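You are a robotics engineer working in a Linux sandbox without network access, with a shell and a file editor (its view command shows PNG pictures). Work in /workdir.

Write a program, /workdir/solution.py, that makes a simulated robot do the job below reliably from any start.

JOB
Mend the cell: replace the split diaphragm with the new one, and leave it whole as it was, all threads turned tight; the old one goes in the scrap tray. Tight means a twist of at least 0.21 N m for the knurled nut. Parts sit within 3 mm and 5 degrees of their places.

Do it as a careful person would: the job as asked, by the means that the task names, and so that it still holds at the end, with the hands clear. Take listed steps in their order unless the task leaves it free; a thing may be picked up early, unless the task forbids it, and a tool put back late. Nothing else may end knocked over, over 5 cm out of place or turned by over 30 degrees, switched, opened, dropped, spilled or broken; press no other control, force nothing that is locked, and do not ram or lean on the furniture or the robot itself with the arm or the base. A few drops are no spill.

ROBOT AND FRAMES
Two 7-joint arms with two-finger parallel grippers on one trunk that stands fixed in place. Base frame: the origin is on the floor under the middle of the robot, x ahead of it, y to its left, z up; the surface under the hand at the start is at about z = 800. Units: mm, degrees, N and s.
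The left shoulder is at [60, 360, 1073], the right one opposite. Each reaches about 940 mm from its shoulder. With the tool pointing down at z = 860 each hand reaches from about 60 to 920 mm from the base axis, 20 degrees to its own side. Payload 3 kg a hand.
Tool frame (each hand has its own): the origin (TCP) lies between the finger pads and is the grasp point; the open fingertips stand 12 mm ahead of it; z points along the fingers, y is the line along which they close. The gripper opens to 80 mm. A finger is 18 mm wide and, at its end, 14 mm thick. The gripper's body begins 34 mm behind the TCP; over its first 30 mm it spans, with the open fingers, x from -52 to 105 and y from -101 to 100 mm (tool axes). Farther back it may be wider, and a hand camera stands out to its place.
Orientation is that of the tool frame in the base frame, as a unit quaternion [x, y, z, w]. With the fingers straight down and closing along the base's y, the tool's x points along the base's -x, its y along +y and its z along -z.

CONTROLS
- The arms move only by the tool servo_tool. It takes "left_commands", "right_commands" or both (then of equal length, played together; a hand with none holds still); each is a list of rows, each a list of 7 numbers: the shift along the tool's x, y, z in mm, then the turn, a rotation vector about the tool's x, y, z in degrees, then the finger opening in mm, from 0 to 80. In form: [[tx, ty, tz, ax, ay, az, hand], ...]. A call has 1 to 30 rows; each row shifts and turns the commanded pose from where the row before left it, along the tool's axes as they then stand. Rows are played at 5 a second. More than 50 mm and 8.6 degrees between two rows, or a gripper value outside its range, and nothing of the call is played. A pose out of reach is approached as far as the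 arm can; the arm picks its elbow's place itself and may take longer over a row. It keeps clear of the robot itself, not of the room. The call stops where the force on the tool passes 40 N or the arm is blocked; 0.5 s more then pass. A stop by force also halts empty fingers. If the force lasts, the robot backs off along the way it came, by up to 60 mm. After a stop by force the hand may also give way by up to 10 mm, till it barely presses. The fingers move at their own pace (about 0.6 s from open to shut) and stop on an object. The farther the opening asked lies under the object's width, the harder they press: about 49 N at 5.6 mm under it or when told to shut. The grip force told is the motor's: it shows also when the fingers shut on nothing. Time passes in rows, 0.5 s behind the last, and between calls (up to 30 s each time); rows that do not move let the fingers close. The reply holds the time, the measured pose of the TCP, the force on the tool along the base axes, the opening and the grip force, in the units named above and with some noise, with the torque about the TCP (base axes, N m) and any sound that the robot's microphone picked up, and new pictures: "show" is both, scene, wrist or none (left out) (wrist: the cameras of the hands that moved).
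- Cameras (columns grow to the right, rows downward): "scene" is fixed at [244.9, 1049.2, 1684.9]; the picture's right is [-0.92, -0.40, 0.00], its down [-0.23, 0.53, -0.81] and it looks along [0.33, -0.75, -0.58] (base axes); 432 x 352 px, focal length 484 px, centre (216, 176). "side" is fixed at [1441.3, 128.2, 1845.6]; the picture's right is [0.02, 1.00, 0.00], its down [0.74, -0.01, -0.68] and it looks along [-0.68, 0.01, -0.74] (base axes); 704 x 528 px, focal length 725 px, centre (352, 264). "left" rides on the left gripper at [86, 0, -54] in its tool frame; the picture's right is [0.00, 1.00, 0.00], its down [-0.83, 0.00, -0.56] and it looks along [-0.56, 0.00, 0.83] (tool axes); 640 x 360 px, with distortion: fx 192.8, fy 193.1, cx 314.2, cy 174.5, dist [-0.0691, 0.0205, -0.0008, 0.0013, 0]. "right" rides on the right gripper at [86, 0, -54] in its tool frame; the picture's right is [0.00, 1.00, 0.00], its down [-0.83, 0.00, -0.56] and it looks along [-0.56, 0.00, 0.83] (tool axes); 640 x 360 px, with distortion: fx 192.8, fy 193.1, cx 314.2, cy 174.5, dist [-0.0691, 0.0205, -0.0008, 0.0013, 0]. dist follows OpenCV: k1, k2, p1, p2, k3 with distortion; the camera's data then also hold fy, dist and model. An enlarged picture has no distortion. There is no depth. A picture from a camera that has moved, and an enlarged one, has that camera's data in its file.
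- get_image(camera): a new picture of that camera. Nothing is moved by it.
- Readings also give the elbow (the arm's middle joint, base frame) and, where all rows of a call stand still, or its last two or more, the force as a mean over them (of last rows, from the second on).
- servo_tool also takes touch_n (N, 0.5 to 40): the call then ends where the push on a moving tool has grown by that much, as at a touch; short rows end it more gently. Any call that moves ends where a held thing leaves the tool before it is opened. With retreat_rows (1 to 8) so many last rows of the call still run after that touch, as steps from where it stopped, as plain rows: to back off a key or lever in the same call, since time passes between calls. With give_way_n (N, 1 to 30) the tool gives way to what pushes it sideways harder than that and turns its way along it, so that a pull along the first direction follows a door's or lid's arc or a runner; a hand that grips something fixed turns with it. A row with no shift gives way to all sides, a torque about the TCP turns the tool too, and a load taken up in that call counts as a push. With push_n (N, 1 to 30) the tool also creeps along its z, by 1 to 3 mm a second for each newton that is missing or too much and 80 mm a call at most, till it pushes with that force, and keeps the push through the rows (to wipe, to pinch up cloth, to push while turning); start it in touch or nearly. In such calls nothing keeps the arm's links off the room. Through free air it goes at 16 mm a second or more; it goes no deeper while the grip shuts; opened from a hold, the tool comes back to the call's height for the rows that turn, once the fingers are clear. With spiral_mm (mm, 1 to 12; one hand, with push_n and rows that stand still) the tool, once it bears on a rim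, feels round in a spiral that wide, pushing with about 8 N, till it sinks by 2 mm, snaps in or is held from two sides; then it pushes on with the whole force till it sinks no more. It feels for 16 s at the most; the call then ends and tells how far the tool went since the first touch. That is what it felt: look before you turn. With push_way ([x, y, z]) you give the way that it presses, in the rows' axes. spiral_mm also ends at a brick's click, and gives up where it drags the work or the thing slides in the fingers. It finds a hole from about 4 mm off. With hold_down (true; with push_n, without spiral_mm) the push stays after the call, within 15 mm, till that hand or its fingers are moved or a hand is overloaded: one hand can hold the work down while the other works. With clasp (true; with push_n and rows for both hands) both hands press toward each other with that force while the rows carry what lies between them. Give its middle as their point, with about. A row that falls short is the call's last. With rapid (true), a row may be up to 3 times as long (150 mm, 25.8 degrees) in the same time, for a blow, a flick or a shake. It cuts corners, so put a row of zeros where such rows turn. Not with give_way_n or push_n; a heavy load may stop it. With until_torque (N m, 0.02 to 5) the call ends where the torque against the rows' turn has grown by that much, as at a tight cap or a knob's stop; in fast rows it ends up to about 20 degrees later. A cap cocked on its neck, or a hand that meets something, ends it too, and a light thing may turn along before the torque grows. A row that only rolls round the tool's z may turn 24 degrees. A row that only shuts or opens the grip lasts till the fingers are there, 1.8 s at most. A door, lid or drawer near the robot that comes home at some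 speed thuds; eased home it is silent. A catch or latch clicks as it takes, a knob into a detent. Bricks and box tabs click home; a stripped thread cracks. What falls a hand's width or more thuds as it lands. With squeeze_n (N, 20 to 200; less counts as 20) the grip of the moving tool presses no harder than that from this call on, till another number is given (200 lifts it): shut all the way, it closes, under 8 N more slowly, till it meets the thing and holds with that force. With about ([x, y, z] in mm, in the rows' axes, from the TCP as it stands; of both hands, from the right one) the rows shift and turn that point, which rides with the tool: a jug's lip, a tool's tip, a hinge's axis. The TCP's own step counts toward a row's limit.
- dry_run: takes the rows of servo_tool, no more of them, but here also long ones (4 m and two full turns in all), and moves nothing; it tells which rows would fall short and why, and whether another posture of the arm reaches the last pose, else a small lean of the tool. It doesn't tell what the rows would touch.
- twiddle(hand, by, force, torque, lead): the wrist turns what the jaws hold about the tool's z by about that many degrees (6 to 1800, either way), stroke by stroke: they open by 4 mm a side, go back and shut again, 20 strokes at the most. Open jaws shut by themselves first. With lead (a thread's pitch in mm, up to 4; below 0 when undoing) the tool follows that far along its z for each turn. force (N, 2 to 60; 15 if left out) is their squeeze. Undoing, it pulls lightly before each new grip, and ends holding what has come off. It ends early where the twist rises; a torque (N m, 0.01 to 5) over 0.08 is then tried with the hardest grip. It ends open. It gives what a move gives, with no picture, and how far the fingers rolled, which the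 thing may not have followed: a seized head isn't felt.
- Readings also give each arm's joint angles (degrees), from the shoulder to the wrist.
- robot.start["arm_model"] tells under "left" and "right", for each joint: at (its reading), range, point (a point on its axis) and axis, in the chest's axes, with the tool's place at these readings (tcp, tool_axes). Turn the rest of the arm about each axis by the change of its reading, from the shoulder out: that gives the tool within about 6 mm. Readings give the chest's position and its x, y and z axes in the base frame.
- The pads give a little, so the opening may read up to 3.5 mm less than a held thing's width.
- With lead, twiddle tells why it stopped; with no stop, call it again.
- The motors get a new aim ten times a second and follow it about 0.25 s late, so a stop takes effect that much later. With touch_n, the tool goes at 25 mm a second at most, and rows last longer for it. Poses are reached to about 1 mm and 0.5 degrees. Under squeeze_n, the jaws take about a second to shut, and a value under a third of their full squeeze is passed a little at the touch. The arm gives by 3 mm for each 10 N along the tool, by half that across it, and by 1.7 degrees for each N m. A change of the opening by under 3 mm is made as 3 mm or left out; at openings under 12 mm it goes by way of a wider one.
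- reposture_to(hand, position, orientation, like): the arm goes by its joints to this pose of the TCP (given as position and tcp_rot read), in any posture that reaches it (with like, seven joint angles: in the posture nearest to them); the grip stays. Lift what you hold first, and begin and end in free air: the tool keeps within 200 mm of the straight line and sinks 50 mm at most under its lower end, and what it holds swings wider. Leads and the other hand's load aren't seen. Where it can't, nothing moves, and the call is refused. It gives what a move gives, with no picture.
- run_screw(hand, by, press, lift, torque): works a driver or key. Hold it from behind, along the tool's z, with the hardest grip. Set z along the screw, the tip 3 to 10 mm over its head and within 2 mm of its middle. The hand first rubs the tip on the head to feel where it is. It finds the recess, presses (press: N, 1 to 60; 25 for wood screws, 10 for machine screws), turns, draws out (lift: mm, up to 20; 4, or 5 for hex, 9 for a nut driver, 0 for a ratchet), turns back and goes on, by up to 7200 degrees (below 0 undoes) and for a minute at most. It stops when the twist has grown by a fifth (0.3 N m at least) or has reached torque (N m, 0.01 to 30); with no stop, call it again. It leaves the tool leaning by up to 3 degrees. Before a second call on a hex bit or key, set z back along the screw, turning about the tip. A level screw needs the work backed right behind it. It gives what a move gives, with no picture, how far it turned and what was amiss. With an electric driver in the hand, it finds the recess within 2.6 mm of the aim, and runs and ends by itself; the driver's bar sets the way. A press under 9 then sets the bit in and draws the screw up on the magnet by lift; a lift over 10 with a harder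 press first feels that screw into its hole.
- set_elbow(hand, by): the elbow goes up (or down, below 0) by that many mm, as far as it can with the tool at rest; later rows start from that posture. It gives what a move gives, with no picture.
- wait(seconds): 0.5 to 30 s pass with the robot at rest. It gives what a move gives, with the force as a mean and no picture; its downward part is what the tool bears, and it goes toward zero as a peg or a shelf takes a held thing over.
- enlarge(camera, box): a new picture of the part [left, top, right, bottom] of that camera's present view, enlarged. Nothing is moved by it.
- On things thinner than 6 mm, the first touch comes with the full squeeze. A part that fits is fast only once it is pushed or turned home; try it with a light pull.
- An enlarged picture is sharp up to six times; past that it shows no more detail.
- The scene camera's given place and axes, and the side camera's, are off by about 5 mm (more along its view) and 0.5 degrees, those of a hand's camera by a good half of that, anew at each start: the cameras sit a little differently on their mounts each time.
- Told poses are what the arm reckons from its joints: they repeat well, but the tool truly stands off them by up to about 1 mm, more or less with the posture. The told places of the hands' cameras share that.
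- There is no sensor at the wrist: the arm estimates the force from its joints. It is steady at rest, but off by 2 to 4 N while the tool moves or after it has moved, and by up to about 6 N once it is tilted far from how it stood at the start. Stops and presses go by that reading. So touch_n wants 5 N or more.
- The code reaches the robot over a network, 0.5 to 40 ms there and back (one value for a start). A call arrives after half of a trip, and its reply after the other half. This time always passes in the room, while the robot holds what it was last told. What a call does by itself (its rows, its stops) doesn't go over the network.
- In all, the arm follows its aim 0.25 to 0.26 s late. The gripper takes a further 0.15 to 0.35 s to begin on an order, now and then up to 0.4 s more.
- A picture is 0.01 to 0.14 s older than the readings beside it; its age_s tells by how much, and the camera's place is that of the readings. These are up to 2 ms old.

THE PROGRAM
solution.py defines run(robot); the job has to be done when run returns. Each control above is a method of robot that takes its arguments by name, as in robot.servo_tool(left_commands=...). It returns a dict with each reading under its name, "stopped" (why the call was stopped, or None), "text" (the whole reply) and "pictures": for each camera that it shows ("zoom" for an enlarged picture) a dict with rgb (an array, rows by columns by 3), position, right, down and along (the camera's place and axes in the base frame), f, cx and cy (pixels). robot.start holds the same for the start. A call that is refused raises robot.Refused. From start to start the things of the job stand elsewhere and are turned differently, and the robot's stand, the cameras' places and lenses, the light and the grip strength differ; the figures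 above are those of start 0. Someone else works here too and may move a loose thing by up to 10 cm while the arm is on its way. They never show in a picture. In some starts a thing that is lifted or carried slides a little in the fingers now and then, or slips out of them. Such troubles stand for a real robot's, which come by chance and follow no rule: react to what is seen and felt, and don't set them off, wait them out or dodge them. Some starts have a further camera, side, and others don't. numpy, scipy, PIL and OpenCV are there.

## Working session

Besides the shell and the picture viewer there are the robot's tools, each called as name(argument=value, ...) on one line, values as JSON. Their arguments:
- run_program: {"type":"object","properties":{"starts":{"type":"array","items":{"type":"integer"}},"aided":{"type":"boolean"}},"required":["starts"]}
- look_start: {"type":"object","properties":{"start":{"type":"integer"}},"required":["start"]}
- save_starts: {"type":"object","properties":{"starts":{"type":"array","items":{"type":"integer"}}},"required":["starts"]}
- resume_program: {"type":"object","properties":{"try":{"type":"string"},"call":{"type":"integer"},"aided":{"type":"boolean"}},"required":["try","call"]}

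Start 0 reads:
time_s: 0.0
left_position: [487.1, 330.6, 1142.3]
left_tcp_rot: [0.0, 1.0, 0.0, 0.0]
left_contact_force: [-0.1, 0.0, 0.1]
left_ft_torque: [0.02, 0.0, -0.01]
left_opening: 80.0
left_gripper_force: 0.1
left_joint angles: [1.8, -23.4, 1.9, 132.3, 0.8, 71.1, 3.2]
left_elbow: [10.1, 358.9, 1396.1]
right_position: [646.7, -141.3, 1136.8]
right_tcp_rot: [0.0, 1.0, 0.0, 0.0]
right_contact_force: [-0.1, 0.1, -0.1]
right_ft_torque: [-0.01, 0.0, -0.01]
right_opening: 80.0
right_gripper_force: 0.0
right_joint angles: [15.3, 12.0, 5.8, 93.3, -1.3, 74.8, 21.2]
right_elbow: [198.9, -314.0, 1365.0]
chest position: [-0.0, -0.2, 1073.0]
chest axes: [[1.0, 0.0003, 0.0], [-0.0003, 1.0, 0.0], [0.0, 0.0, 1.0]]
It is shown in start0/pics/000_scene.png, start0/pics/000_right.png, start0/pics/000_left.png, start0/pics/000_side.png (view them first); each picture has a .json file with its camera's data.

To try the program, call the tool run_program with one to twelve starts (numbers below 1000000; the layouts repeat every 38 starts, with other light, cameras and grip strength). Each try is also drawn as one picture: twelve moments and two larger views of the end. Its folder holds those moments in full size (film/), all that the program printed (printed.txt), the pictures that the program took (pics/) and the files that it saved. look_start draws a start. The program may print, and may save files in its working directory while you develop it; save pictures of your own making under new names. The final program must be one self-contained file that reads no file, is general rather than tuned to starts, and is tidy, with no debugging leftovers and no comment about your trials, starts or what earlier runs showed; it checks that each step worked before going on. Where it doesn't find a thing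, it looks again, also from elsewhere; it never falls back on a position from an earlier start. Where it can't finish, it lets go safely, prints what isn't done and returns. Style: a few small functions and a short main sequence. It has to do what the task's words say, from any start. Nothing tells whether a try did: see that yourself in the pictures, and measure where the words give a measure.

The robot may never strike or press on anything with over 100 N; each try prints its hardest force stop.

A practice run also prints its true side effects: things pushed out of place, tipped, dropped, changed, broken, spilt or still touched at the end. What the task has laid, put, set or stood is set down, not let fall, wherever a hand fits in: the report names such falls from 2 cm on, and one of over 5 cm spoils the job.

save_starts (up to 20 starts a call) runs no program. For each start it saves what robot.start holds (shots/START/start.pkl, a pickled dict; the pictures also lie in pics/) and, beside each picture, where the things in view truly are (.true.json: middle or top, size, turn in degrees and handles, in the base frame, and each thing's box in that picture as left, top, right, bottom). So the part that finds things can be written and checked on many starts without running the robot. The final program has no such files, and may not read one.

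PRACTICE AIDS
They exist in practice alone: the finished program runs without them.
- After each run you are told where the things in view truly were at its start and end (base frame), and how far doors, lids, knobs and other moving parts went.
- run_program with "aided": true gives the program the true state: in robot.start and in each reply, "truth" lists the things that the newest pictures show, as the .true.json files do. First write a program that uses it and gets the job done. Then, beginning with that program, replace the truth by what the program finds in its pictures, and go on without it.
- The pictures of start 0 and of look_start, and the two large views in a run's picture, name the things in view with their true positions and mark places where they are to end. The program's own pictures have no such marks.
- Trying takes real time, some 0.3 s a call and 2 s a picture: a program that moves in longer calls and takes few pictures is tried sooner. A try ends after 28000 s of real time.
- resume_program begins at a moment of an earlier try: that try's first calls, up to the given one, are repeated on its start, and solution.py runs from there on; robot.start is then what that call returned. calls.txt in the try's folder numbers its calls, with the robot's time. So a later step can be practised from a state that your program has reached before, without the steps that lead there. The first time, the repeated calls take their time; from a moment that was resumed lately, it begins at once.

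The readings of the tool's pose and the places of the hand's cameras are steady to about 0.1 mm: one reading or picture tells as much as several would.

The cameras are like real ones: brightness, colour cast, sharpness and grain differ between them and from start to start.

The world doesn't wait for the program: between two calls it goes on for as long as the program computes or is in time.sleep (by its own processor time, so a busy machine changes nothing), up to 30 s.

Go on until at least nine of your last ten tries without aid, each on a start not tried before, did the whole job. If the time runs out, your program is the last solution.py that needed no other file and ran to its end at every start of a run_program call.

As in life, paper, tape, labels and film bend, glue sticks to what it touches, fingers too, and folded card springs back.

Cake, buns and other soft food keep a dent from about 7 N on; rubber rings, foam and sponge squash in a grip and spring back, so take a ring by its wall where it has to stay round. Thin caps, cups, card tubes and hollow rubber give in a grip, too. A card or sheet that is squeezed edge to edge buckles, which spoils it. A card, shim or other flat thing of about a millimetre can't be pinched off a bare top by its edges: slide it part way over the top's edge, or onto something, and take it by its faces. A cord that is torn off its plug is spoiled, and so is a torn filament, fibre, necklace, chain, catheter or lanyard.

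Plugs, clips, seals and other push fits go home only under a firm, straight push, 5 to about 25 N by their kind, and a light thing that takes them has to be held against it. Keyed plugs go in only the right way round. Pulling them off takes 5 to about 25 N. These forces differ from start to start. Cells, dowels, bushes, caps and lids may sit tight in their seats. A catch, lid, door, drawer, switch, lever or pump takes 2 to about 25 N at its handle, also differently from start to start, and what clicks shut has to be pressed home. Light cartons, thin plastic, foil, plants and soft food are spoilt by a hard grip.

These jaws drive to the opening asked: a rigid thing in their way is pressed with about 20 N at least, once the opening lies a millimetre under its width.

```bash
cd /workdir; ls -laR . | head -50; cat start0/pics/*.json; nproc; free -g; python3 -V
```

```text
.:
total 16
drwxr-xr-x  4 agent agent 4096 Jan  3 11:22 .
drwxr-xr-x 22 root  root  4096 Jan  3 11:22 ..
drwxr-xr-x  2 agent agent 4096 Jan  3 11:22 pics
drwxr-xr-x  3 agent agent 4096 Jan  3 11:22 start0

./pics:
total 8
drwxr-xr-x 2 agent agent 4096 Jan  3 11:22 .
drwxr-xr-x 4 agent agent 4096 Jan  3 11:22 ..

./start0:
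total 12
drwxr-xr-x 3 agent agent 4096 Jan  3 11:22 .
drwxr-xr-x 4 agent agent 4096 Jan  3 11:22 ..
drwxr-xr-x 2 agent agent 4096 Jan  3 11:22 pics

./start0/pics:
total 1412
drwxr-xr-x 2 agent agent   4096 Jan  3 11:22 .
drwxr-xr-x 3 agent agent   4096 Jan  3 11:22 ..
-rw-r--r-- 1 agent agent    272 Jan  1  1970 000_left.json
-rw-r--r-- 1 agent agent 357620 Jan  1  1970 000_left.png
-rw-r--r-- 1 agent agent    271 Jan  1  1970 000_right.json
-rw-r--r-- 1 agent agent 352595 Jan  1  1970 000_right.png
-rw-r--r-- 1 agent agent    197 Jan  1  1970 000_scene.json
-rw-r--r-- 1 agent agent 253269 Jan  1  1970 000_scene.png
-rw-r--r-- 1 agent agent    194 Jan  1  1970 000_side.json
-rw-r--r-- 1 agent agent 447736 Jan  1  1970 000_side.png
{"position": [401.8, 329.8, 1197.1], "right": [-0.0011, 1.0, -0.0003], "down": [0.8283, 0.001, 0.5604], "along": [0.5604, 0.0005, -0.8283], "f": 192.8, "cx": 314.2, "cy": 174.5, "fy": 193.1, "dist": [-0.0691, 0.0205, -0.0008, 0.0013, 0], "model": "radial", "age_s": 0.048}{"position": [560.4, -141.9, 1190.8], "right": [-0.001, 1.0, -0.0002], "down": [0.828, 0.0009, 0.5607], "along": [0.5607, 0.0004, -0.828], "f": 192.8, "cx": 314.2, "cy": 174.5, "fy": 193.1, "dist": [-0.0691, 0.0205, -0.0008, 0.0013, 0], "model": "radial", "age_s": 0.051}{"position": [244.9, 1049.2, 1684.9], "right": [-0.9166, -0.3997, 0.0], "down": [-0.2327, 0.5336, -0.8131], "along": [0.325, -0.7453, -0.5821], "f": 483.6, "cx": 216.0, "cy": 176.0, "age_s": 0.092}{"position": [1441.3, 128.2, 1845.6], "right": [0.0188, 0.9998, 0.0], "down": [0.7358, -0.0139, -0.677], "along": [-0.6769, 0.0128, -0.736], "f": 725.3, "cx": 352.0, "cy": 264.0, "age_s": 0.073}2
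               total        used        free      shared  buff/cache   available
Mem:               3           0           3           0           0           3
Swap:              0           0           0
Python 3.13.15
```

View /workdir/start0/pics/000_scene.png

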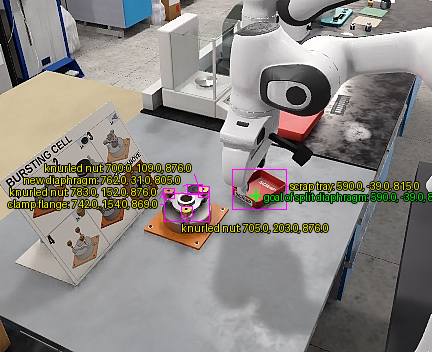

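View /workdir/start0/pics/000_side.png

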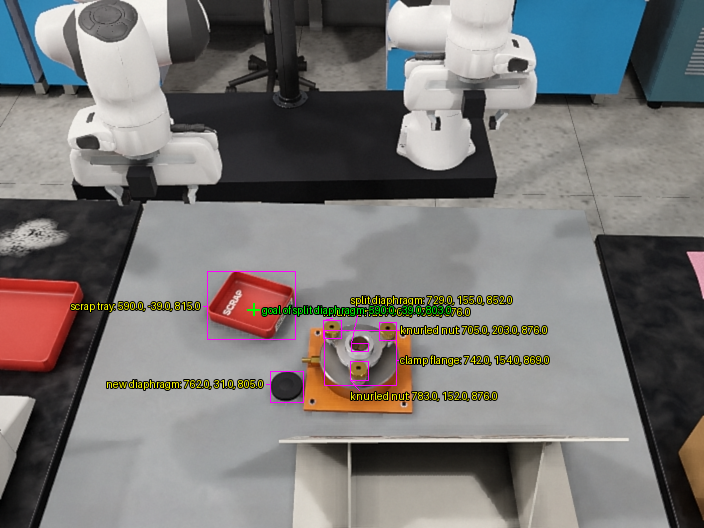

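View /workdir/start0/pics/000_right.png

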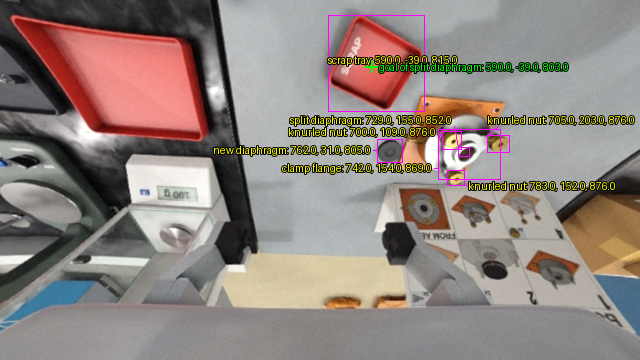

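View /workdir/start0/pics/000_left.png

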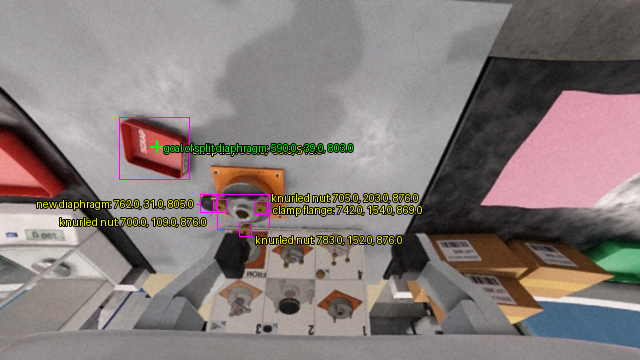

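save_starts(starts=[0,1,2,3,4,5,6,7,8,9,10,11,12,13,14,15,16,17,18,19])

```text
shots/0: start.pkl, pics/000_scene.true.json, pics/000_right.true.json, pics/000_left.true.json, pics/000_side.true.json
shots/1: start.pkl, pics/000_scene.true.json, pics/000_right.true.json, pics/000_left.true.json, pics/000_side.true.json
shots/2: start.pkl, pics/000_scene.true.json, pics/000_right.true.json, pics/000_left.true.json, pics/000_side.true.json
shots/3: start.pkl, pics/000_scene.true.json, pics/000_right.true.json, pics/000_left.true.json, pics/000_side.true.json
shots/4: start.pkl, pics/000_scene.true.json, pics/000_right.true.json, pics/000_left.true.json, pics/000_side.true.json
shots/5: start.pkl, pics/000_scene.true.json, pics/000_right.true.json, pics/000_left.true.json, pics/000_side.true.json
shots/6: start.pkl, pics/000_scene.true.json, pics/000_right.true.json, pics/000_left.true.json, pics/000_side.true.json
shots/7: start.pkl, pics/000_scene.true.json, pics/000_right.true.json, pics/000_left.true.json, pics/000_side.true.json
shots/8: start.pkl, pics/000_scene.true.json, pics/000_right.true.json, pics/000_left.true.json, pics/000_side.true.json
shots/9: start.pkl, pics/000_scene.true.json, pics/000_right.true.json, pics/000_left.true.json, pics/000_side.true.json
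shots/10: start.pkl, pics/000_scene.true.json, pics/000_right.true.json, pics/000_left.true.json, pics/000_side.true.json
shots/11: start.pkl, pics/000_scene.true.json, pics/000_right.true.json, pics/000_left.true.json, pics/000_side.true.json
shots/12: start.pkl, pics/000_scene.true.json, pics/000_right.true.json, pics/000_left.true.json, pics/000_side.true.json
shots/13: start.pkl, pics/000_scene.true.json, pics/000_right.true.json, pics/000_left.true.json, pics/000_side.true.json
shots/14: start.pkl, pics/000_scene.true.json, pics/000_right.true.json, pics/000_left.true.json, pics/000_side.true.json
shots/15: start.pkl, pics/000_scene.true.json, pics/000_right.true.json, pics/000_left.true.json, pics/000_side.true.json
shots/16: start.pkl, pics/000_scene.true.json, pics/000_right.true.json, pics/000_left.true.json, pics/000_side.true.json
shots/17: start.pkl, pics/000_scene.true.json, pics/000_right.true.json, pics/000_left.true.json, pics/000_side.true.json
shots/18: start.pkl, pics/000_scene.true.json, pics/000_right.true.json, pics/000_left.true.json, pics/000_side.true.json
shots/19: start.pkl, pics/000_scene.true.json, pics/000_right.true.json, pics/000_left.true.json, pics/000_side.true.json
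```

```bash
cd /workdir; ls -R shots | head -40; cat shots/0/pics/*side*.true.json; python3 -c "
import pickle
d=pickle.load(open('shots/0/start.pkl','rb'))
for k,v in d.items():
    if k!='pictures': print(k,v)
print({k:list(v.keys()) for k,v in d['pictures'].items()})
"
```

```text
shots:
0
1
10
11
12
13
14
15
16
17
18
19
2
3
4
5
6
7
8
9

shots/0:
pics
start.pkl

shots/0/pics:
000_left.json
000_left.png
000_left.true.json
000_right.json
000_right.png
000_right.true.json
000_scene.json
000_scene.png
000_scene.true.json
000_side.json
000_side.png
000_side.true.json

{"time_s": 0.0, "things": [{"name": "new diaphragm", "centre": [762.0, 31.0, 805.0], "size": [54.0, 54.0, 11.0], "yaw": 168.0, "tilt": 0, "foot_top_z": [800.0, 811.0], "box": [270, 371, 303, 402]}, {"name": "clamp flange", "centre": [742.0, 154.0, 869.0], "size": [121.0, 108.0, 21.0], "yaw": -93.0, "tilt": 0, "foot_top_z": [858.0, 879.0], "box": [324, 330, 396, 385]}, {"name": "knurled nut", "centre": [783.0, 152.0, 876.0], "size": [28.0, 27.0, 20.0], "yaw": -93.0, "tilt": 0, "foot_top_z": [866.0, 886.0], "box": [350, 361, 368, 380]}, {"name": "knurled nut", "centre": [700.0, 109.0, 876.0], "size": [28.0, 27.0, 20.0], "yaw": -93.0, "tilt": 0, "foot_top_z": [866.0, 886.0], "box": [323, 320, 341, 338]}, {"name": "knurled nut", "centre": [705.0, 203.0, 876.0], "size": [28.0, 27.0, 20.0], "yaw": -93.0, "tilt": 0, "foot_top_z": [866.0, 886.0], "box": [379, 322, 396, 340]}, {"name": "split diaphragm", "centre": [729.0, 155.0, 852.0], "size": [54.0, 54.0, 11.0], "yaw": -93.0, "tilt": 0, "foot_top_z": [847.0, 858.0], "box": [351, 343, 368, 351]}, {"name": "scrap tray", "top": [590.0, -39.0, 803.0], "size": [86.0, 106.0], "yaw": 157.0}, {"name": "scrap tray", "centre": [590.0, -39.0, 815.0], "size": [110.0, 130.0, 30.0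], "yaw": 157.0, "tilt": 0, "foot_top_z": [800.0, 830.0], "box": [207, 271, 295, 339]}]}stopped None
text time_s: 0.0
left_position: [487.1, 330.6, 1142.3]
left_tcp_rot: [0.0, 1.0, 0.0, 0.0]
left_contact_force: [-0.1, 0.0, 0.1]
left_ft_torque: [0.02, 0.0, -0.01]
left_opening: 80.0
left_gripper_force: 0.1
left_joint angles: [1.8, -23.4, 1.9, 132.3, 0.8, 71.1, 3.2]
left_elbow: [10.1, 358.9, 1396.1]
right_position: [646.7, -141.3, 1136.8]
right_tcp_rot: [0.0, 1.0, 0.0, 0.0]
right_contact_force: [-0.1, 0.1, -0.1]
right_ft_torque: [-0.01, 0.0, -0.01]
right_opening: 80.0
right_gripper_force: 0.0
right_joint angles: [15.3, 12.0, 5.8, 93.3, -1.3, 74.8, 21.2]
right_elbow: [198.9, -314.0, 1365.0]
chest position: [-0.0, -0.2, 1073.0]
chest axes: [[1.0, 0.0003, 0.0], [-0.0003, 1.0, 0.0], [0.0, 0.0, 1.0]]
time_s 0.0
left_position [487.1, 330.6, 1142.3]
left_tcp_rot [0.0, 1.0, 0.0, 0.0]
left_contact_force [-0.1, 0.0, 0.1]
left_ft_torque [0.02, 0.0, -0.01]
left_opening 80.0
left_gripper_force 0.1
left_joint angles [1.8, -23.4, 1.9, 132.3, 0.8, 71.1, 3.2]
left_elbow [10.1, 358.9, 1396.1]
right_position [646.7, -141.3, 1136.8]
right_tcp_rot [0.0, 1.0, 0.0, 0.0]
right_contact_force [-0.1, 0.1, -0.1]
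right_ft_torque [-0.01, 0.0, -0.01]
right_opening 80.0
right_gripper_force 0.0
right_joint angles [15.3, 12.0, 5.8, 93.3, -1.3, 74.8, 21.2]
right_elbow [198.9, -314.0, 1365.0]
chest position [-0.0, -0.2, 1073.0]
chest axes [[1.0, 0.0003, 0.0], [-0.0003, 1.0, 0.0], [0.0, 0.0, 1.0]]
arm_model {'left': {'at': [1.78, -23.35, 1.88, 132.26, 0.79, 71.12, 3.24], 'range': [[-164.0, 164.0], [-99.0, 99.0], [-164.0, 164.0], [6.0, 174.0], [-164.0, 164.0], [-33.0, 179.0], [-209.0, 119.0]], 'point': [[60.0, 360.0, 0.0], [60.0, 360.0, 0.0], [-65.2, 363.9, 290.1], [10.4, 358.8, 322.8], [399.7, 335.5, 276.3], [399.7, 335.5, 276.3], [487.5, 330.5, 169.3]], 'axis': [[0.0, 0.0, -1.0], [0.0311, 0.9995, 0.0], [0.3962, -0.0123, -0.9181], [0.0613, 0.998, 0.013], [-0.9444, 0.0537, 0.3243], [0.0568, 0.9984, -0.0001], [0.0007, 0.0, 1.0]], 'slides': [False, False, False, False, False, False, False], 'tcp': [487.4, 330.5, 69.3], 'tool_axes': [[-1.0, 0.0003, 0.0007], [0.0003, 1.0, -0.0001], [-0.0007, 0.0, -1.0]]}, 'right': {'at': [15.25, 11.99, 5.77, 93.29, -1.25, 74.82, 21.24], 'range': [[-164.0, 164.0], [-99.0, 99.0], [-164.0, 164.0], [6.0, 174.0], [-164.0, 164.0], [-33.0, 179.0], [-209.0, 119.0]], 'point': [[60.0, -360.0, 0.0], [60.0, -360.0, 0.0], [123.3, -342.7, 309.1], [198.6, -313.6, 292.1], [564.8, -173.3, 270.9], [564.8, -173.3, 270.9], [646.8, -141.4, 163.8]], 'axis': [[0.0, 0.0, 1.0], [-0.2631, 0.9648, 0.0], [0.2004, 0.0546, 0.9782], [-0.3567, 0.934, 0.0209], [0.8995, 0.3494, -0.2624], [-0.3621, 0.9321, -0.0002], [-0.0005, -0.0004, -1.0]], 'slides': [False, False, False, False, False, False, False], 'tcp': [646.8, -141.5, 63.8], 'tool_axes': [[-1.0, 0.0002, 0.0005], [0.0002, 1.0, -0.0004], [-0.0005, -0.0004, -1.0]]}}
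{'scene': ['position', 'right', 'down', 'along', 'f', 'cx', 'cy', 'age_s', 'rgb'], 'right': ['position', 'right', 'down', 'along', 'f', 'cx', 'cy', 'fy', 'dist', 'model', 'age_s', 'rgb'], 'left': ['position', 'right', 'down', 'along', 'f', 'cx', 'cy', 'fy', 'dist', 'model', 'age_s', 'rgb'], 'side': ['position', 'right', 'down', 'along', 'f', 'cx', 'cy', 'age_s', 'rgb']}
```

save_starts(starts=[20,21,22,23,24,25,26,27,28,29,30,31,32,33,34,35,36,37,38,39])

```text
shots/20: start.pkl, pics/000_scene.true.json, pics/000_right.true.json, pics/000_left.true.json, pics/000_side.true.json
shots/21: start.pkl, pics/000_scene.true.json, pics/000_right.true.json, pics/000_left.true.json, pics/000_side.true.json
shots/22: start.pkl, pics/000_scene.true.json, pics/000_right.true.json, pics/000_left.true.json, pics/000_side.true.json
shots/23: start.pkl, pics/000_scene.true.json, pics/000_right.true.json, pics/000_left.true.json, pics/000_side.true.json
shots/24: start.pkl, pics/000_scene.true.json, pics/000_right.true.json, pics/000_left.true.json, pics/000_side.true.json
shots/25: start.pkl, pics/000_scene.true.json, pics/000_right.true.json, pics/000_left.true.json, pics/000_side.true.json
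shots/26: start.pkl, pics/000_scene.true.json, pics/000_right.true.json, pics/000_left.true.json, pics/000_side.true.json
shots/27: start.pkl, pics/000_scene.true.json, pics/000_right.true.json, pics/000_left.true.json, pics/000_side.true.json
shots/28: start.pkl, pics/000_scene.true.json, pics/000_right.true.json, pics/000_left.true.json, pics/000_side.true.json
shots/29: start.pkl, pics/000_scene.true.json, pics/000_right.true.json, pics/000_left.true.json, pics/000_side.true.json
shots/30: start.pkl, pics/000_scene.true.json, pics/000_right.true.json, pics/000_left.true.json, pics/000_side.true.json
shots/31: start.pkl, pics/000_scene.true.json, pics/000_right.true.json, pics/000_left.true.json, pics/000_side.true.json
shots/32: start.pkl, pics/000_scene.true.json, pics/000_right.true.json, pics/000_left.true.json, pics/000_side.true.json
shots/33: start.pkl, pics/000_scene.true.json, pics/000_right.true.json, pics/000_left.true.json, pics/000_side.true.json
shots/34: start.pkl, pics/000_scene.true.json, pics/000_right.true.json, pics/000_left.true.json, pics/000_side.true.json
shots/35: start.pkl, pics/000_scene.true.json, pics/000_right.true.json, pics/000_left.true.json, pics/000_side.true.json
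shots/36: start.pkl, pics/000_scene.true.json, pics/000_right.true.json, pics/000_left.true.json, pics/000_side.true.json
shots/37: start.pkl, pics/000_scene.true.json, pics/000_right.true.json, pics/000_left.true.json, pics/000_side.true.json
shots/38: start.pkl, pics/000_scene.true.json, pics/000_right.true.json, pics/000_left.true.json, pics/000_side.true.json
shots/39: start.pkl, pics/000_scene.true.json, pics/000_right.true.json, pics/000_left.true.json, pics/000_side.true.json
```

```bash
cd /workdir; cat > summ.py <<'E'
import pickle,json,glob,numpy as np
for s in range(40):
    d=pickle.load(open(f'shots/{s}/start.pkl','rb'))
    T={}
    for f in glob.glob(f'shots/{s}/pics/*.true.json'):
        for t in json.load(open(f))['things']:
            if 'centre' in t: T[(t['name'],tuple(t['centre']))]=t
    print(s,list(d['pictures']),d['left_position'],d['right_position'],d['chest position'])
    for k,t in sorted(T.items()): print('    ',t['name'],t['centre'],t['size'],t['yaw'],t['tilt'],t['foot_top_z'])
E
python3 summ.py
```

```text
0 ['scene', 'right', 'left', 'side'] [487.1, 330.6, 1142.3] [646.7, -141.3, 1136.8] [-0.0, -0.2, 1073.0]
     clamp flange [742.0, 154.0, 869.0] [121.0, 108.0, 21.0] -93.0 0 [858.0, 879.0]
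     knurled nut [700.0, 109.0, 876.0] [28.0, 27.0, 20.0] -93.0 0 [866.0, 886.0]
     knurled nut [705.0, 203.0, 876.0] [28.0, 27.0, 20.0] -93.0 0 [866.0, 886.0]
     knurled nut [783.0, 152.0, 876.0] [28.0, 27.0, 20.0] -93.0 0 [866.0, 886.0]
     new diaphragm [762.0, 31.0, 805.0] [54.0, 54.0, 11.0] 168.0 0 [800.0, 811.0]
     scrap tray [590.0, -39.0, 815.0] [110.0, 130.0, 30.0] 157.0 0 [800.0, 830.0]
     split diaphragm [729.0, 155.0, 852.0] [54.0, 54.0, 11.0] -93.0 0 [847.0, 858.0]
1 ['scene', 'right', 'left', 'side'] [603.7, 243.7, 1130.6] [652.8, -241.9, 1109.2] [0.1, 0.0, 1073.0]
     clamp flange [661.0, 33.0, 869.0] [121.0, 108.0, 21.0] -92.0 0 [858.0, 879.0]
     knurled nut [619.0, -12.0, 876.0] [28.0, 27.0, 20.0] -92.0 0 [866.0, 886.0]
     knurled nut [623.0, 82.0, 876.0] [28.0, 27.0, 20.0] -92.0 0 [866.0, 886.0]
     knurled nut [702.0, 32.0, 876.0] [28.0, 27.0, 20.0] -92.0 0 [866.0, 886.0]
     leaflet [927.0, 103.0, 933.0] [420.0, 193.0, 265.0] -96.0 0 [800.0, 1065.0]
     new diaphragm [594.0, -94.0, 805.0] [54.0, 54.0, 11.0] 33.0 0 [800.0, 811.0]
     scrap tray [614.0, -295.0, 815.0] [110.0, 130.0, 30.0] -92.0 0 [800.0, 830.0]
     split diaphragm [648.0, 34.0, 852.0] [54.0, 54.0, 11.0] -92.0 0 [847.0, 858.0]
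2 ['scene', 'right', 'left', 'side'] [492.6, 290.4, 1076.7] [513.5, -110.3, 1155.4] [0.0, -0.0, 1073.1]
     clamp flange [771.0, 225.0, 869.0] [121.0, 108.0, 21.0] -83.0 0 [858.0, 879.0]
     knurled nut [726.0, 266.0, 876.0] [28.0, 27.0, 20.0] -83.0 0 [866.0, 886.0]
     knurled nut [737.0, 174.0, 876.0] [28.0, 27.0, 20.0] -83.0 0 [866.0, 886.0]
     knurled nut [811.0, 230.0, 876.0] [28.0, 27.0, 20.0] -83.0 0 [866.0, 886.0]
     new diaphragm [672.0, 82.0, 805.0] [54.0, 54.0, 11.0] 119.0 0 [800.0, 811.0]
     scrap tray [787.0, -46.0, 815.0] [110.0, 130.0, 30.0] -178.0 0 [800.0, 830.0]
     split diaphragm [758.0, 223.0, 852.0] [54.0, 54.0, 11.0] -83.0 0 [847.0, 858.0]
3 ['scene', 'right', 'left', 'side'] [552.5, 244.1, 1093.4] [580.5, -327.5, 1169.6] [-0.0, 0.0, 1072.9]
     clamp flange [669.0, 28.0, 869.0] [121.0, 108.0, 21.0] -93.0 0 [858.0, 879.0]
     knurled nut [626.0, -16.0, 876.0] [28.0, 27.0, 20.0] -93.0 0 [866.0, 886.0]
     knurled nut [631.0, 77.0, 876.0] [28.0, 27.0, 20.0] -93.0 0 [866.0, 886.0]
     knurled nut [709.0, 26.0, 876.0] [28.0, 27.0, 20.0] -93.0 0 [866.0, 886.0]
     new diaphragm [616.0, -128.0, 805.0] [54.0, 54.0, 11.0] 7.0 0 [800.0, 811.0]
     scrap tray [616.0, -299.0, 815.0] [110.0, 130.0, 30.0] -93.0 0 [800.0, 830.0]
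     split diaphragm [655.0, 29.0, 852.0] [54.0, 54.0, 11.0] -93.0 0 [847.0, 858.0]
4 ['scene', 'right', 'left', 'side'] [501.1, 130.0, 1118.2] [484.6, -288.7, 1147.2] [0.0, -0.0, 1073.1]
     clamp flange [655.0, -32.0, 869.0] [121.0, 108.0, 21.0] -96.0 0 [858.0, 879.0]
     knurled nut [610.0, -75.0, 876.0] [28.0, 27.0, 20.0] -96.0 0 [866.0, 886.0]
     knurled nut [621.0, 18.0, 876.0] [28.0, 27.0, 20.0] -96.0 0 [866.0, 886.0]
     knurled nut [696.0, -37.0, 876.0] [28.0, 27.0, 20.0] -96.0 0 [866.0, 886.0]
     new diaphragm [484.0, -223.0, 805.0] [54.0, 54.0, 11.0] 147.0 0 [800.0, 811.0]
     scrap tray [587.0, -357.0, 815.0] [110.0, 130.0, 30.0] -96.0 0 [800.0, 830.0]
     split diaphragm [642.0, -31.0, 852.0] [54.0, 54.0, 11.0] -96.0 0 [847.0, 858.0]
5 ['scene', 'right', 'left', 'side'] [547.1, 208.0, 1150.9] [561.1, -235.6, 1148.0] [0.1, -0.0, 1073.0]
     clamp flange [730.0, 36.0, 869.0] [121.0, 108.0, 21.0] -94.0 0 [858.0, 879.0]
     knurled nut [687.0, -8.0, 876.0] [28.0, 27.0, 20.0] -94.0 0 [866.0, 886.0]
     knurled nut [693.0, 86.0, 876.0] [28.0, 27.0, 20.0] -94.0 0 [866.0, 886.0]
     knurled nut [771.0, 34.0, 876.0] [28.0, 27.0, 20.0] -94.0 0 [866.0, 886.0]
     new diaphragm [581.0, -31.0, 805.0] [54.0, 54.0, 11.0] 121.0 0 [800.0, 811.0]
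     scrap tray [675.0, -291.0, 815.0] [110.0, 130.0, 30.0] -94.0 0 [800.0, 830.0]
     split diaphragm [717.0, 37.0, 852.0] [54.0, 54.0, 11.0] -94.0 0 [847.0, 858.0]
6 ['scene', 'right', 'left', 'side'] [470.1, 317.5, 1168.5] [587.0, -18.7, 1136.6] [0.0, -0.1, 1073.0]
     clamp flange [698.0, 224.0, 869.0] [121.0, 108.0, 21.0] -88.0 0 [858.0, 879.0]
     knurled nut [656.0, 270.0, 876.0] [28.0, 27.0, 20.0] -88.0 0 [866.0, 886.0]
     knurled nut [659.0, 176.0, 876.0] [28.0, 27.0, 20.0] -88.0 0 [866.0, 886.0]
     knurled nut [738.0, 226.0, 876.0] [28.0, 27.0, 20.0] -88.0 0 [866.0, 886.0]
     new diaphragm [512.0, 168.0, 805.0] [54.0, 54.0, 11.0] -77.0 0 [800.0, 811.0]
     scrap tray [759.0, 50.0, 815.0] [110.0, 130.0, 30.0] -75.0 0 [800.0, 830.0]
     split diaphragm [684.0, 224.0, 852.0] [54.0, 54.0, 11.0] -88.0 0 [847.0, 858.0]
7 ['scene', 'right', 'left', 'side'] [463.7, 440.3, 1093.5] [577.6, -117.0, 1140.7] [-0.1, -0.0, 1072.9]
     clamp flange [796.0, 294.0, 869.0] [121.0, 108.0, 21.0] -83.0 0 [858.0, 879.0]
     knurled nut [750.0, 336.0, 876.0] [28.0, 27.0, 20.0] -83.0 0 [866.0, 886.0]
     knurled nut [761.0, 243.0, 876.0] [28.0, 27.0, 20.0] -83.0 0 [866.0, 886.0]
     knurled nut [836.0, 299.0, 876.0] [28.0, 27.0, 20.0] -83.0 0 [866.0, 886.0]
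     new diaphragm [864.0, 149.0, 805.0] [54.0, 54.0, 11.0] 16.0 0 [800.0, 811.0]
     scrap tray [692.0, 34.0, 815.0] [110.0, 130.0, 30.0] -20.0 0 [800.0, 830.0]
     split diaphragm [782.0, 293.0, 852.0] [54.0, 54.0, 11.0] -83.0 0 [847.0, 858.0]
8 ['scene', 'right', 'left', 'side'] [609.9, 276.2, 1098.7] [629.2, -272.1, 1072.6] [0.0, -0.0, 1073.0]
     balance pan [910.0, -525.0, 893.0] [90.0, 90.0, 16.0] -90.0 0 [885.0, 901.0]
     clamp flange [655.0, 111.0, 869.0] [121.0, 108.0, 21.0] -90.0 0 [858.0, 879.0]
     knurled nut [614.0, 64.0, 876.0] [28.0, 27.0, 20.0] -90.0 0 [866.0, 886.0]
     knurled nut [615.0, 158.0, 876.0] [28.0, 27.0, 20.0] -90.0 0 [866.0, 886.0]
     knurled nut [695.0, 111.0, 876.0] [28.0, 27.0, 20.0] -90.0 0 [866.0, 886.0]Traceback (most recent call last):
  File "/workdir/summ.py", line 9, in <module>
    for k,t in sorted(T.items()): print('    ',t['name'],t['centre'],t['size'],t['yaw'],t['tilt'],t['foot_top_z'])
                                                                     ~^^^^^^^^
KeyError: 'size'
```

```bash
cd /workdir; cat > summ.py <<'E'
import pickle,json,glob,numpy as np
for s in range(40):
    d=pickle.load(open(f'shots/{s}/start.pkl','rb'))
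    T={}
    for f in glob.glob(f'shots/{s}/pics/*.true.json'):
        for t in json.load(open(f))['things']:
            if 'centre' in t: T[t['name']]=t
    def g(n):
        t=T.get(n)
        return None if t is None else (int(t['centre'][0]),int(t['centre'][1]),int(t['centre'][2]),int(t.get('yaw',999)))
    print(s,len(d['pictures']),'cell',g('split diaphragm'),'new',g('new diaphragm'),'tray',g('scrap tray'),'leaf',g('leaflet'),[ (k,g(k)) for k in T if k not in ('split diaphragm','new diaphragm','scrap tray','leaflet','clamp flange','knurled nut')], T['clamp flange']['size'])
E
python3 summ.py
python3 -c "
from PIL import Image
for cam,w,h in (('side',352,264),('scene',324,264)):
  for k in range(2):
    M=Image.new('RGB',(w*5,h*4))
    for i in range(20):
        import os
        p=f'shots/{k*20+i}/pics/000_{cam}.png'
        if os.path.exists(p): M.paste(Image.open(p).resize((w,h)),((i%5)*w,(i//5)*h))
    M.save(f'pics/m_{cam}{k}.png')
"
```

```text
0 4 cell (729, 155, 852, -93) new (762, 31, 805, 168) tray (590, -39, 815, 157) leaf None [] [121.0, 108.0, 21.0]
1 4 cell (648, 34, 852, -92) new (594, -94, 805, 33) tray (614, -295, 815, -92) leaf (927, 103, 933, -96) [] [121.0, 108.0, 21.0]
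2 4 cell (758, 223, 852, -83) new (672, 82, 805, 119) tray (787, -46, 815, -178) leaf None [] [121.0, 108.0, 21.0]
3 4 cell (655, 29, 852, -93) new (616, -128, 805, 7) tray (616, -299, 815, -93) leaf None [] [121.0, 108.0, 21.0]
4 4 cell (642, -31, 852, -96) new (484, -223, 805, 147) tray (587, -357, 815, -96) leaf None [] [121.0, 108.0, 21.0]
5 4 cell (717, 37, 852, -94) new (581, -31, 805, 121) tray (675, -291, 815, -94) leaf None [] [121.0, 108.0, 21.0]
6 4 cell (684, 224, 852, -88) new (512, 168, 805, -77) tray (759, 50, 815, -75) leaf None [] [121.0, 108.0, 21.0]
7 4 cell (782, 293, 852, -83) new (864, 149, 805, 16) tray (692, 34, 815, -20) leaf None [] [121.0, 108.0, 21.0]
8 4 cell (641, 111, 852, -90) new (760, 81, 805, 66) tray (620, -219, 815, -90) leaf (926, 10, 933, -90) [('retest tray', (569, -534, 817, -92)), ('lab balance tare button', (790, -585, 861, 999)), ('balance pan', (910, -525, 893, -90))] [121.0, 108.0, 21.0]
9 4 cell (750, 45, 852, -93) new (784, -139, 805, 30) tray (712, -284, 815, -93) leaf None [] [121.0, 108.0, 21.0]
10 4 cell (650, 66, 852, -87) new (767, -14, 805, -69) tray (646, -264, 815, -87) leaf None [] [121.0, 108.0, 21.0]
11 4 cell (727, 103, 852, -89) new (674, -46, 805, 84) tray (716, -227, 815, -89) leaf None [('retest tray', (674, -543, 817, -91))] [121.0, 108.0, 21.0]
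12 4 cell (632, 66, 852, -87) new (667, -98, 805, 60) tray (506, -115, 815, 64) leaf (832, 136, 933, -87) [] [121.0, 108.0, 21.0]
13 4 cell (698, 103, 852, -91) new (828, -98, 805, 167) tray (579, -166, 815, -179) leaf None [] [121.0, 108.0, 21.0]
14 4 cell (650, 249, 852, -85) new (512, -9, 805, -49) tray (723, 47, 815, -6) leaf None [('retest tray', (637, -399, 817, -87))] [121.0, 108.0, 21.0]
15 4 cell (623, 88, 852, -89) new (537, -83, 805, -33) tray (609, -242, 815, -89) leaf None [] [121.0, 108.0, 21.0]
16 4 cell (662, 141, 852, -93) new (520, 196, 805, 127) tray (664, -71, 815, 37) leaf None [] [121.0, 108.0, 21.0]
17 4 cell (766, 269, 852, -85) new (792, 136, 805, 148) tray (668, -7, 815, 10) leaf None [('retest tray', (752, -380, 817, -87))] [121.0, 108.0, 21.0]
18 4 cell (683, 150, 852, -85) new (712, 19, 805, -177) tray (680, -114, 815, 65) leaf None [] [121.0, 108.0, 21.0]
19 4 cell (712, 160, 852, -89) new (806, -14, 805, 27) tray (663, -60, 815, 159) leaf None [('retest tray', (654, -486, 817, -91))] [121.0, 108.0, 21.0]
20 4 cell None new (683, 108, 805, 130) tray (813, 44, 815, -6) leaf None [('retest tray', (706, -414, 817, -90))] [121.0, 108.0, 21.0]
21 4 cell (673, 75, 852, -90) new (490, 70, 805, 50) tray (698, -143, 815, -118) leaf (955, 177, 933, -94) [] [121.0, 108.0, 21.0]
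22 4 cell (643, 77, 852, -92) new (505, -74, 805, 134) tray (671, -132, 815, -163) leaf None [] [121.0, 108.0, 21.0]
23 4 cell (623, 225, 852, -85) new (691, 99, 805, 112) tray (529, -51, 815, 7) leaf None [('retest tray', (615, -424, 817, -87))] [121.0, 108.0, 21.0]
24 4 cell (782, 234, 852, -87) new (685, 56, 805, -45) tray None leaf None [] [121.0, 108.0, 21.0]
25 4 cell (690, 175, 852, -92) new (541, -110, 805, -116) tray (687, -49, 815, 54) leaf (937, 161, 933, -102) [] [121.0, 108.0, 21.0]
26 4 cell (642, 128, 852, -83) new (488, 191, 805, 128) tray (660, -202, 815, -83) leaf None [] [121.0, 108.0, 21.0]
27 4 cell (733, 67, 852, -88) new (820, -61, 805, 1) tray (726, -263, 815, -88) leaf None [] [121.0, 108.0, 21.0]
28 4 cell (722, 76, 852, -96) new (572, 106, 805, 30) tray (743, -157, 815, 1) leaf None [] [121.0, 108.0, 21.0]
29 4 cell (753, 174, 852, -91) new (719, 19, 805, 24) tray (727, -155, 815, -91) leaf None [] [121.0, 108.0, 21.0]
30 4 cell (725, 82, 852, -96) new (607, 58, 805, 33) tray (668, -244, 815, -96) leaf None [] [121.0, 108.0, 21.0]
31 4 cell (627, -21, 852, -95) new (681, -168, 805, 151) tray (525, -289, 815, -90) leaf None [] [121.0, 108.0, 21.0]
32 4 cell (742, 110, 852, -86) new (834, -62, 805, -133) tray (664, -132, 815, -34) leaf None [] [121.0, 108.0, 21.0]
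33 4 cell (648, 60, 852, -90) new (767, 153, 805, -7) tray (626, -270, 815, -90) leaf None [] [121.0, 108.0, 21.0]
34 4 cell (649, 214, 852, -89) new (468, 223, 805, 172) tray (563, -83, 815, -141) leaf None [('retest tray', (593, -433, 817, -91)), ('lab balance tare button', (815, -478, 861, 999))] [121.0, 108.0, 21.0]
35 4 cell (668, 164, 852, -93) new (660, 34, 805, -101) tray (541, -75, 815, 101) leaf None [] [121.0, 108.0, 21.0]
36 4 cell (658, 10, 852, -85) new (774, 56, 805, -55) tray (622, -165, 815, -159) leaf None [] [121.0, 108.0, 21.0]
37 4 cell (732, -3, 852, -96) new (604, -85, 805, -174) tray (704, -287, 815, 12) leaf None [] [121.0, 108.0, 21.0]
38 4 cell (729, 154, 852, -93) new (762, 31, 805, 168) tray (590, -39, 815, 157) leaf None [] [121.0, 108.0, 21.0]
39 4 cell (648, 34, 852, -92) new (594, -94, 805, 33) tray (614, -295, 815, -92) leaf None [] [121.0, 108.0, 21.0]
```

View /workdir/pics/m_side0.png

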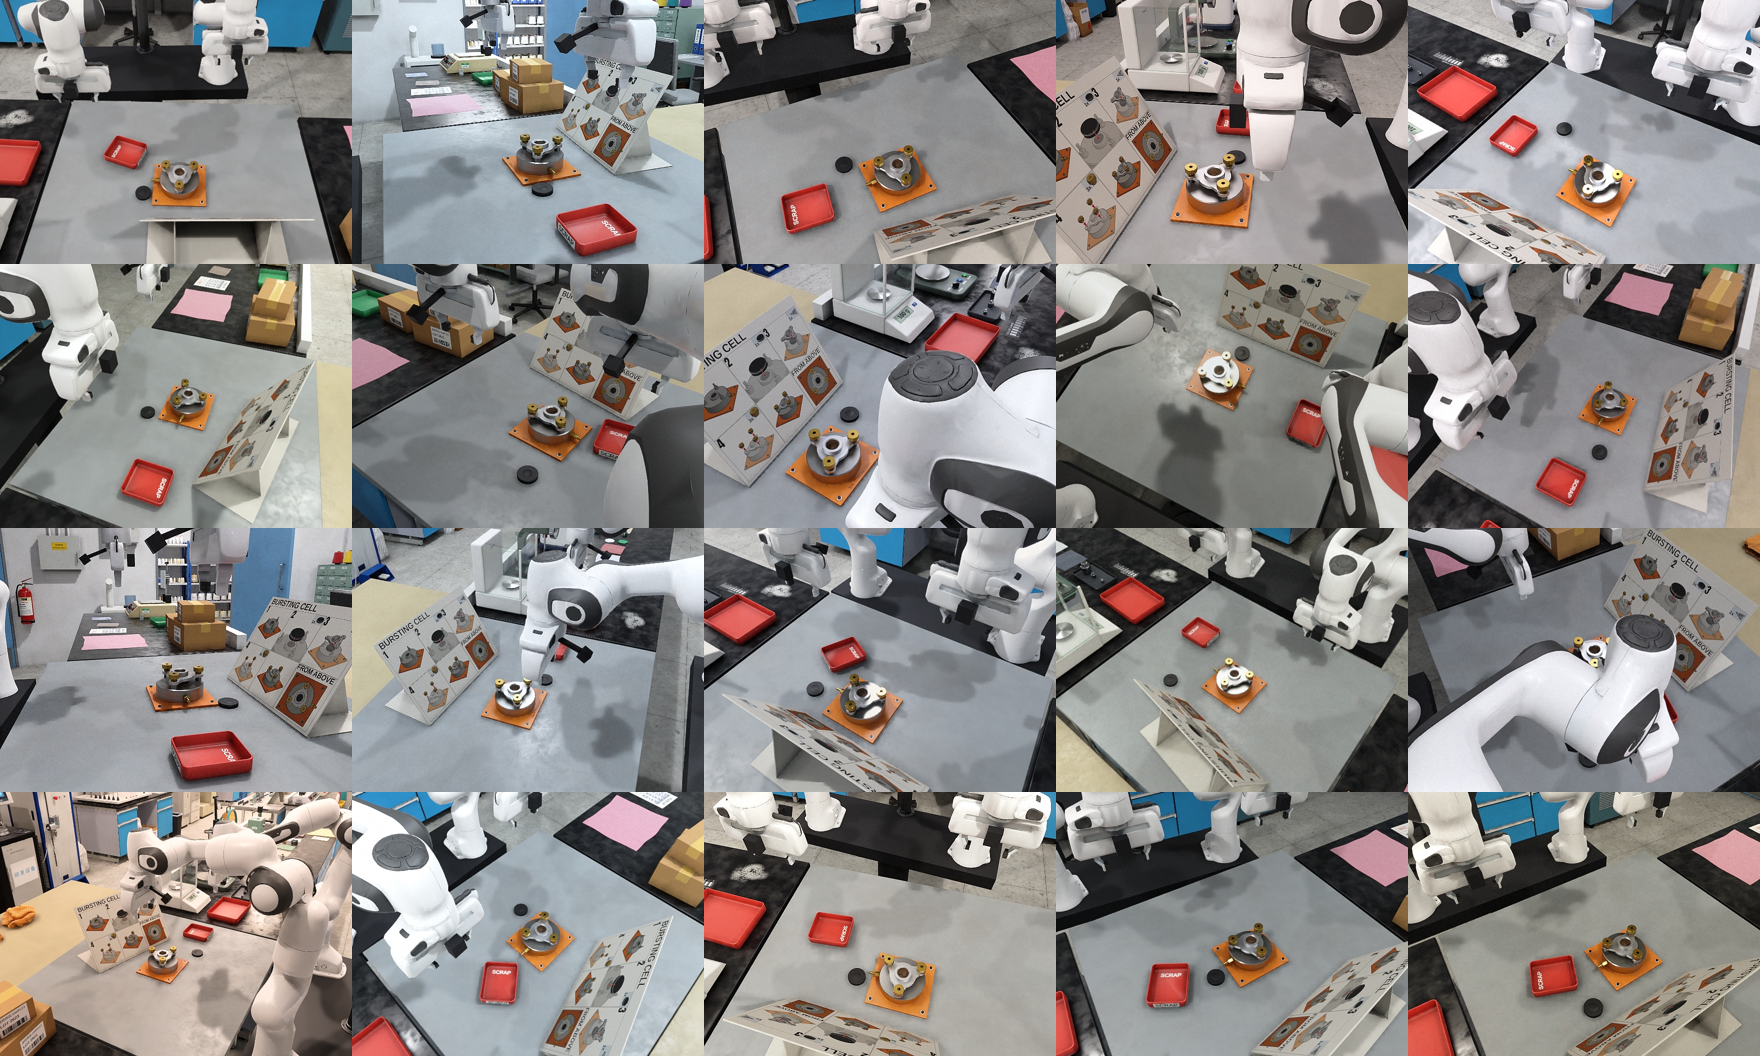

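```bash
cd /workdir; cat > lib.py <<'E'
import numpy as np, cv2
from scipy.spatial.transform import Rotation as Rot
from PIL import Image

def down(yaw=0.0):
    return Rot.from_euler('z', yaw, degrees=True) * Rot.from_quat([0, 1, 0, 0])

class Arm:
    def __init__(s, robot, side):
        s.robot, s.side = robot, side
        s.r = robot.start
        s.hand = s.r[side + '_opening']
    def get(s, k): return s.r[s.side + '_' + k]
    @property
    def p(s): return np.array(s.get('position'), float)
    @property
    def R(s): return Rot.from_quat(s.get('tcp_rot'))
    def rows(s, rows, **kw):
        s.r = s.robot.servo_tool(**{s.side + '_commands': [[float(v) for v in r] for r in rows]}, **kw)
        s.hand = rows[-1][6]
        return s.r
    def go(s, p=None, R=None, hand=None, step=40, turn=8, still=0, **kw):
        p0, R0 = s.p, s.R
        p = p0 if p is None else np.array(p, float)
        R = R0 if R is None else R
        hand = s.hand if hand is None else hand
        rv = (R0.inv() * R).as_rotvec(degrees=True)
        n = int(max(1, np.ceil(np.linalg.norm(p - p0) / step), np.ceil(np.linalg.norm(rv) / turn)))
        rows = []
        for i in range(n):
            Ri = R0 * Rot.from_rotvec(rv * i / n, degrees=True)
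            rows.append([*Ri.inv().apply((p - p0) / n), *(rv / n), hand])
        rows += [[0] * 6 + [hand]] * still
        while rows:
            s.rows(rows[:30], **kw); rows = rows[30:]
            if s.r['stopped']: break
        return s.r
    def say(s, t=''):
        print(t, 't=%.1f' % s.r['time_s'], s.p, 'rot', np.round((s.R * down().inv()).as_rotvec(degrees=True), 1), 'F', s.get('contact_force'), 'T', s.get('ft_torque'), 'open', s.get('opening'), s.get('gripper_force'), 'stop', s.r['stopped'])

def thing(r, name):
    return [t for t in r['truth'] if t['name'] == name and 'centre' in t]
E
cat > mk.sh <<'E'
#!/bin/bash
cat lib.py $1 > solution.py
E
chmod +x mk.sh
cat > e1.py <<'E'
def run(robot):
    print(robot.start['truth'])
    r=robot.enlarge(camera='side', box=[440,130,704,420]); print(r['text']); print({k:v for k,v in r['pictures']['zoom'].items() if k!='rgb'}, r['pictures']['zoom']['rgb'].shape)
    A=Arm(robot,'left')
    c=np.array([650,66,852.])
    A.go([c[0]-20,c[1],1080],down(0),still=2,show='wrist'); A.say(); print(A.r['text'])
    A.go([c[0]-20,c[1],1000],down(0)*Rot.from_euler('y',-40,degrees=True),still=2,show='wrist'); A.say()
    r=robot.enlarge(camera='left', box=[160,20,480,260]); print({k:v for k,v in r['pictures']['zoom'].items() if k!='rgb'}, r['pictures']['zoom']['rgb'].shape)
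    A.go([c[0],c[1],930],down(0),still=2,show='wrist'); A.say()
    r=robot.enlarge(camera='left', box=[200,60,430,270]); print({k:v for k,v in r['pictures']['zoom'].items() if k!='rgb'}, r['pictures']['zoom']['rgb'].shape)
    A.go([c[0]-90,c[1],900],down(0),still=2,show='wrist'); A.say()
    r=robot.enlarge(camera='left', box=[200,60,430,270])
    A.go([c[0]+80,c[1],980],down(0),still=2,show='wrist'); A.say()
    r=robot.enlarge(camera='left', box=[220,0,410,160])
E
./mk.sh e1.py
```

```text
(no output)
```

run_program(starts=[10], aided=true)

```text
start 10: the program ran to its end; ended at 10 s after 10 calls; force stops 0; side effects: none; picture: runs/003_start10/film.png
truly, at the start (base frame, mm): new diaphragm middle [767.0, -14.0, 805.0], turned -69.0 degrees; clamp flange middle [663.0, 67.0, 869.0], turned -87.0 degrees; knurled nut middle [704.0, 69.0, 876.0], turned -87.0 degrees; knurled nut middle [625.0, 18.0, 876.0], turned -87.0 degrees; knurled nut middle [621.0, 112.0, 876.0], turned -87.0 degrees; split diaphragm middle [650.0, 66.0, 852.0], turned -87.0 degrees; scrap tray top [646.0, -264.0, 803.0], turned -87.0 degrees; scrap tray middle [646.0, -264.0, 815.0], turned -87.0 degrees
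truly, at the end (base frame, mm): new diaphragm middle [767.0, -14.0, 805.0], turned -69.0 degrees; clamp flange middle [663.0, 67.0, 869.0], turned -87.0 degrees; knurled nut middle [704.0, 69.0, 876.0], turned -87.0 degrees; knurled nut middle [625.0, 18.0, 876.0], turned -87.0 degrees; knurled nut middle [621.0, 112.0, 876.0], turned -87.0 degrees; split diaphragm middle [650.0, 66.0, 852.0], turned -87.0 degrees; scrap tray top [646.0, -264.0, 803.0], turned -87.0 degrees; leaflet middle [949.0, -1.0, 933.0], turned -85.0 degrees; scrap tray middle [646.0, -264.0, 815.0], turned -87.0 degrees
], 'yaw': -87.0, 'tilt': 0, 'foot_top_z': [847.0, 858.0]}, {'name': 'scrap tray', 'top': [646.0, -264.0, 803.0], 'size': [86.0, 106.0], 'yaw': -87.0}, {'name': 'scrap tray', 'centre': [646.0, -264.0, 815.0], 'size': [110.0, 130.0, 30.0], 'yaw': -87.0, 'tilt': 0, 'foot_top_z': [800.0, 830.0]}]
1.82 times; it has an f, cx and cy of its own
{'position': array([ 487.8, -797.8, 1149.2]), 'right': array([ 0.9847, -0.1741,  0.    ]), 'down': array([-0.047 , -0.2657, -0.9629]), 'along': array([ 0.1677,  0.9482, -0.2698]), 'f': 1198.7, 'cx': 63.1, 'cy': 244.0, 'age_s': 0.027} (528, 704, 3)
 t=2.2 [ 630.2   66.1 1080.3] rot [0. 0. 0.] F [-1.7, -0.3, 2.2] T [0.15, -0.06, 0.02] open 80.0 0.1 stop None
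time_s: 2.2
left_position: [630.2, 66.1, 1080.3]
left_tcp_rot: [0.0, 1.0, 0.0, 0.0]
left_contact_force: [-1.7, -0.3, 2.2]
left_mean force: [-0.73, -0.13, 1.29]
left_ft_torque: [0.15, -0.06, 0.02]
left_opening: 80.0
left_gripper_force: 0.1
left_joint angles: [14.1, 16.5, 15.0, 95.8, -4.5, 68.2, 30.1]
left_elbow: [216.0, 299.0, 1353.0]
right_position: [642.0, -260.3, 1124.2]
right_tcp_rot: [0.0, 1.0, 0.0, 0.0]
right_contact_force: [-0.5, -0.3, -0.1]
right_mean force: [-0.7, -0.01, -0.15]
right_ft_torque: [0.01, -0.11, -0.12]
right_opening: 80.0
right_gripper_force: 0.2
right_joint angles: [6.3, 5.6, 3.5, 103.6, -0.4, 70.8, 10.0]
right_elbow: [172.0, -343.0, 1378.9]
left joints allow a turn about the tool's z of: [260.0, -90.0]
chest position: [0.0, -0.2, 1072.8]
chest axes: [[1.0, -0.0001, 0.0], [0.0001, 1.0, 0.0], [0.0, 0.0, 1.0]]
 t=4.1 [629.9  65.9 999.6] rot [  0.1 -40.1   0. ] F [-3.6, -2.5, -2.0] T [0.28, -0.36, 0.09] open 80.0 0.1 stop None
{'position': array([529.1,  65.2, 986.4]), 'right': array([-0.0012,  1.    ,  0.001 ]), 'down': array([ 2.703e-01, -7.000e-04,  9.628e-01]), 'along': array([ 0.9628,  0.0014, -0.2703]), 'f': 272.6, 'cx': 312.3, 'cy': 231.1, 'age_s': 0.043} (358, 640, 3)
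 t=6.3 [650.1  66.2 929.9] rot [-0.2  0.2  0. ] F [-1.0, 0.4, 2.7] T [-0.01, -0.03, -0.05] open 80.0 0.0 stop None
{'position': array([564.7,  65.4, 985.1]), 'right': array([-4.0e-04,  1.0e+00, -2.4e-03]), 'down': array([0.8281, 0.0018, 0.5605]), 'along': array([ 0.5605, -0.0018, -0.8281]), 'f': 316.3, 'cx': 319.2, 'cy': 195.4, 'age_s': 0.041} (358, 640, 3)
 t=7.9 [559.6  65.7 900.1] rot [ 0.3 -0.1  0. ] F [-0.6, -0.4, 2.4] T [0.1, -0.03, 0.05] open 80.0 0.1 stop None
 t=9.8 [729.8  67.  979.7] rot [-0.1  0.   0. ] F [-1.2, 1.2, 2.5] T [-0.07, 0.03, -0.01] open 80.0 0.0 stop None
```

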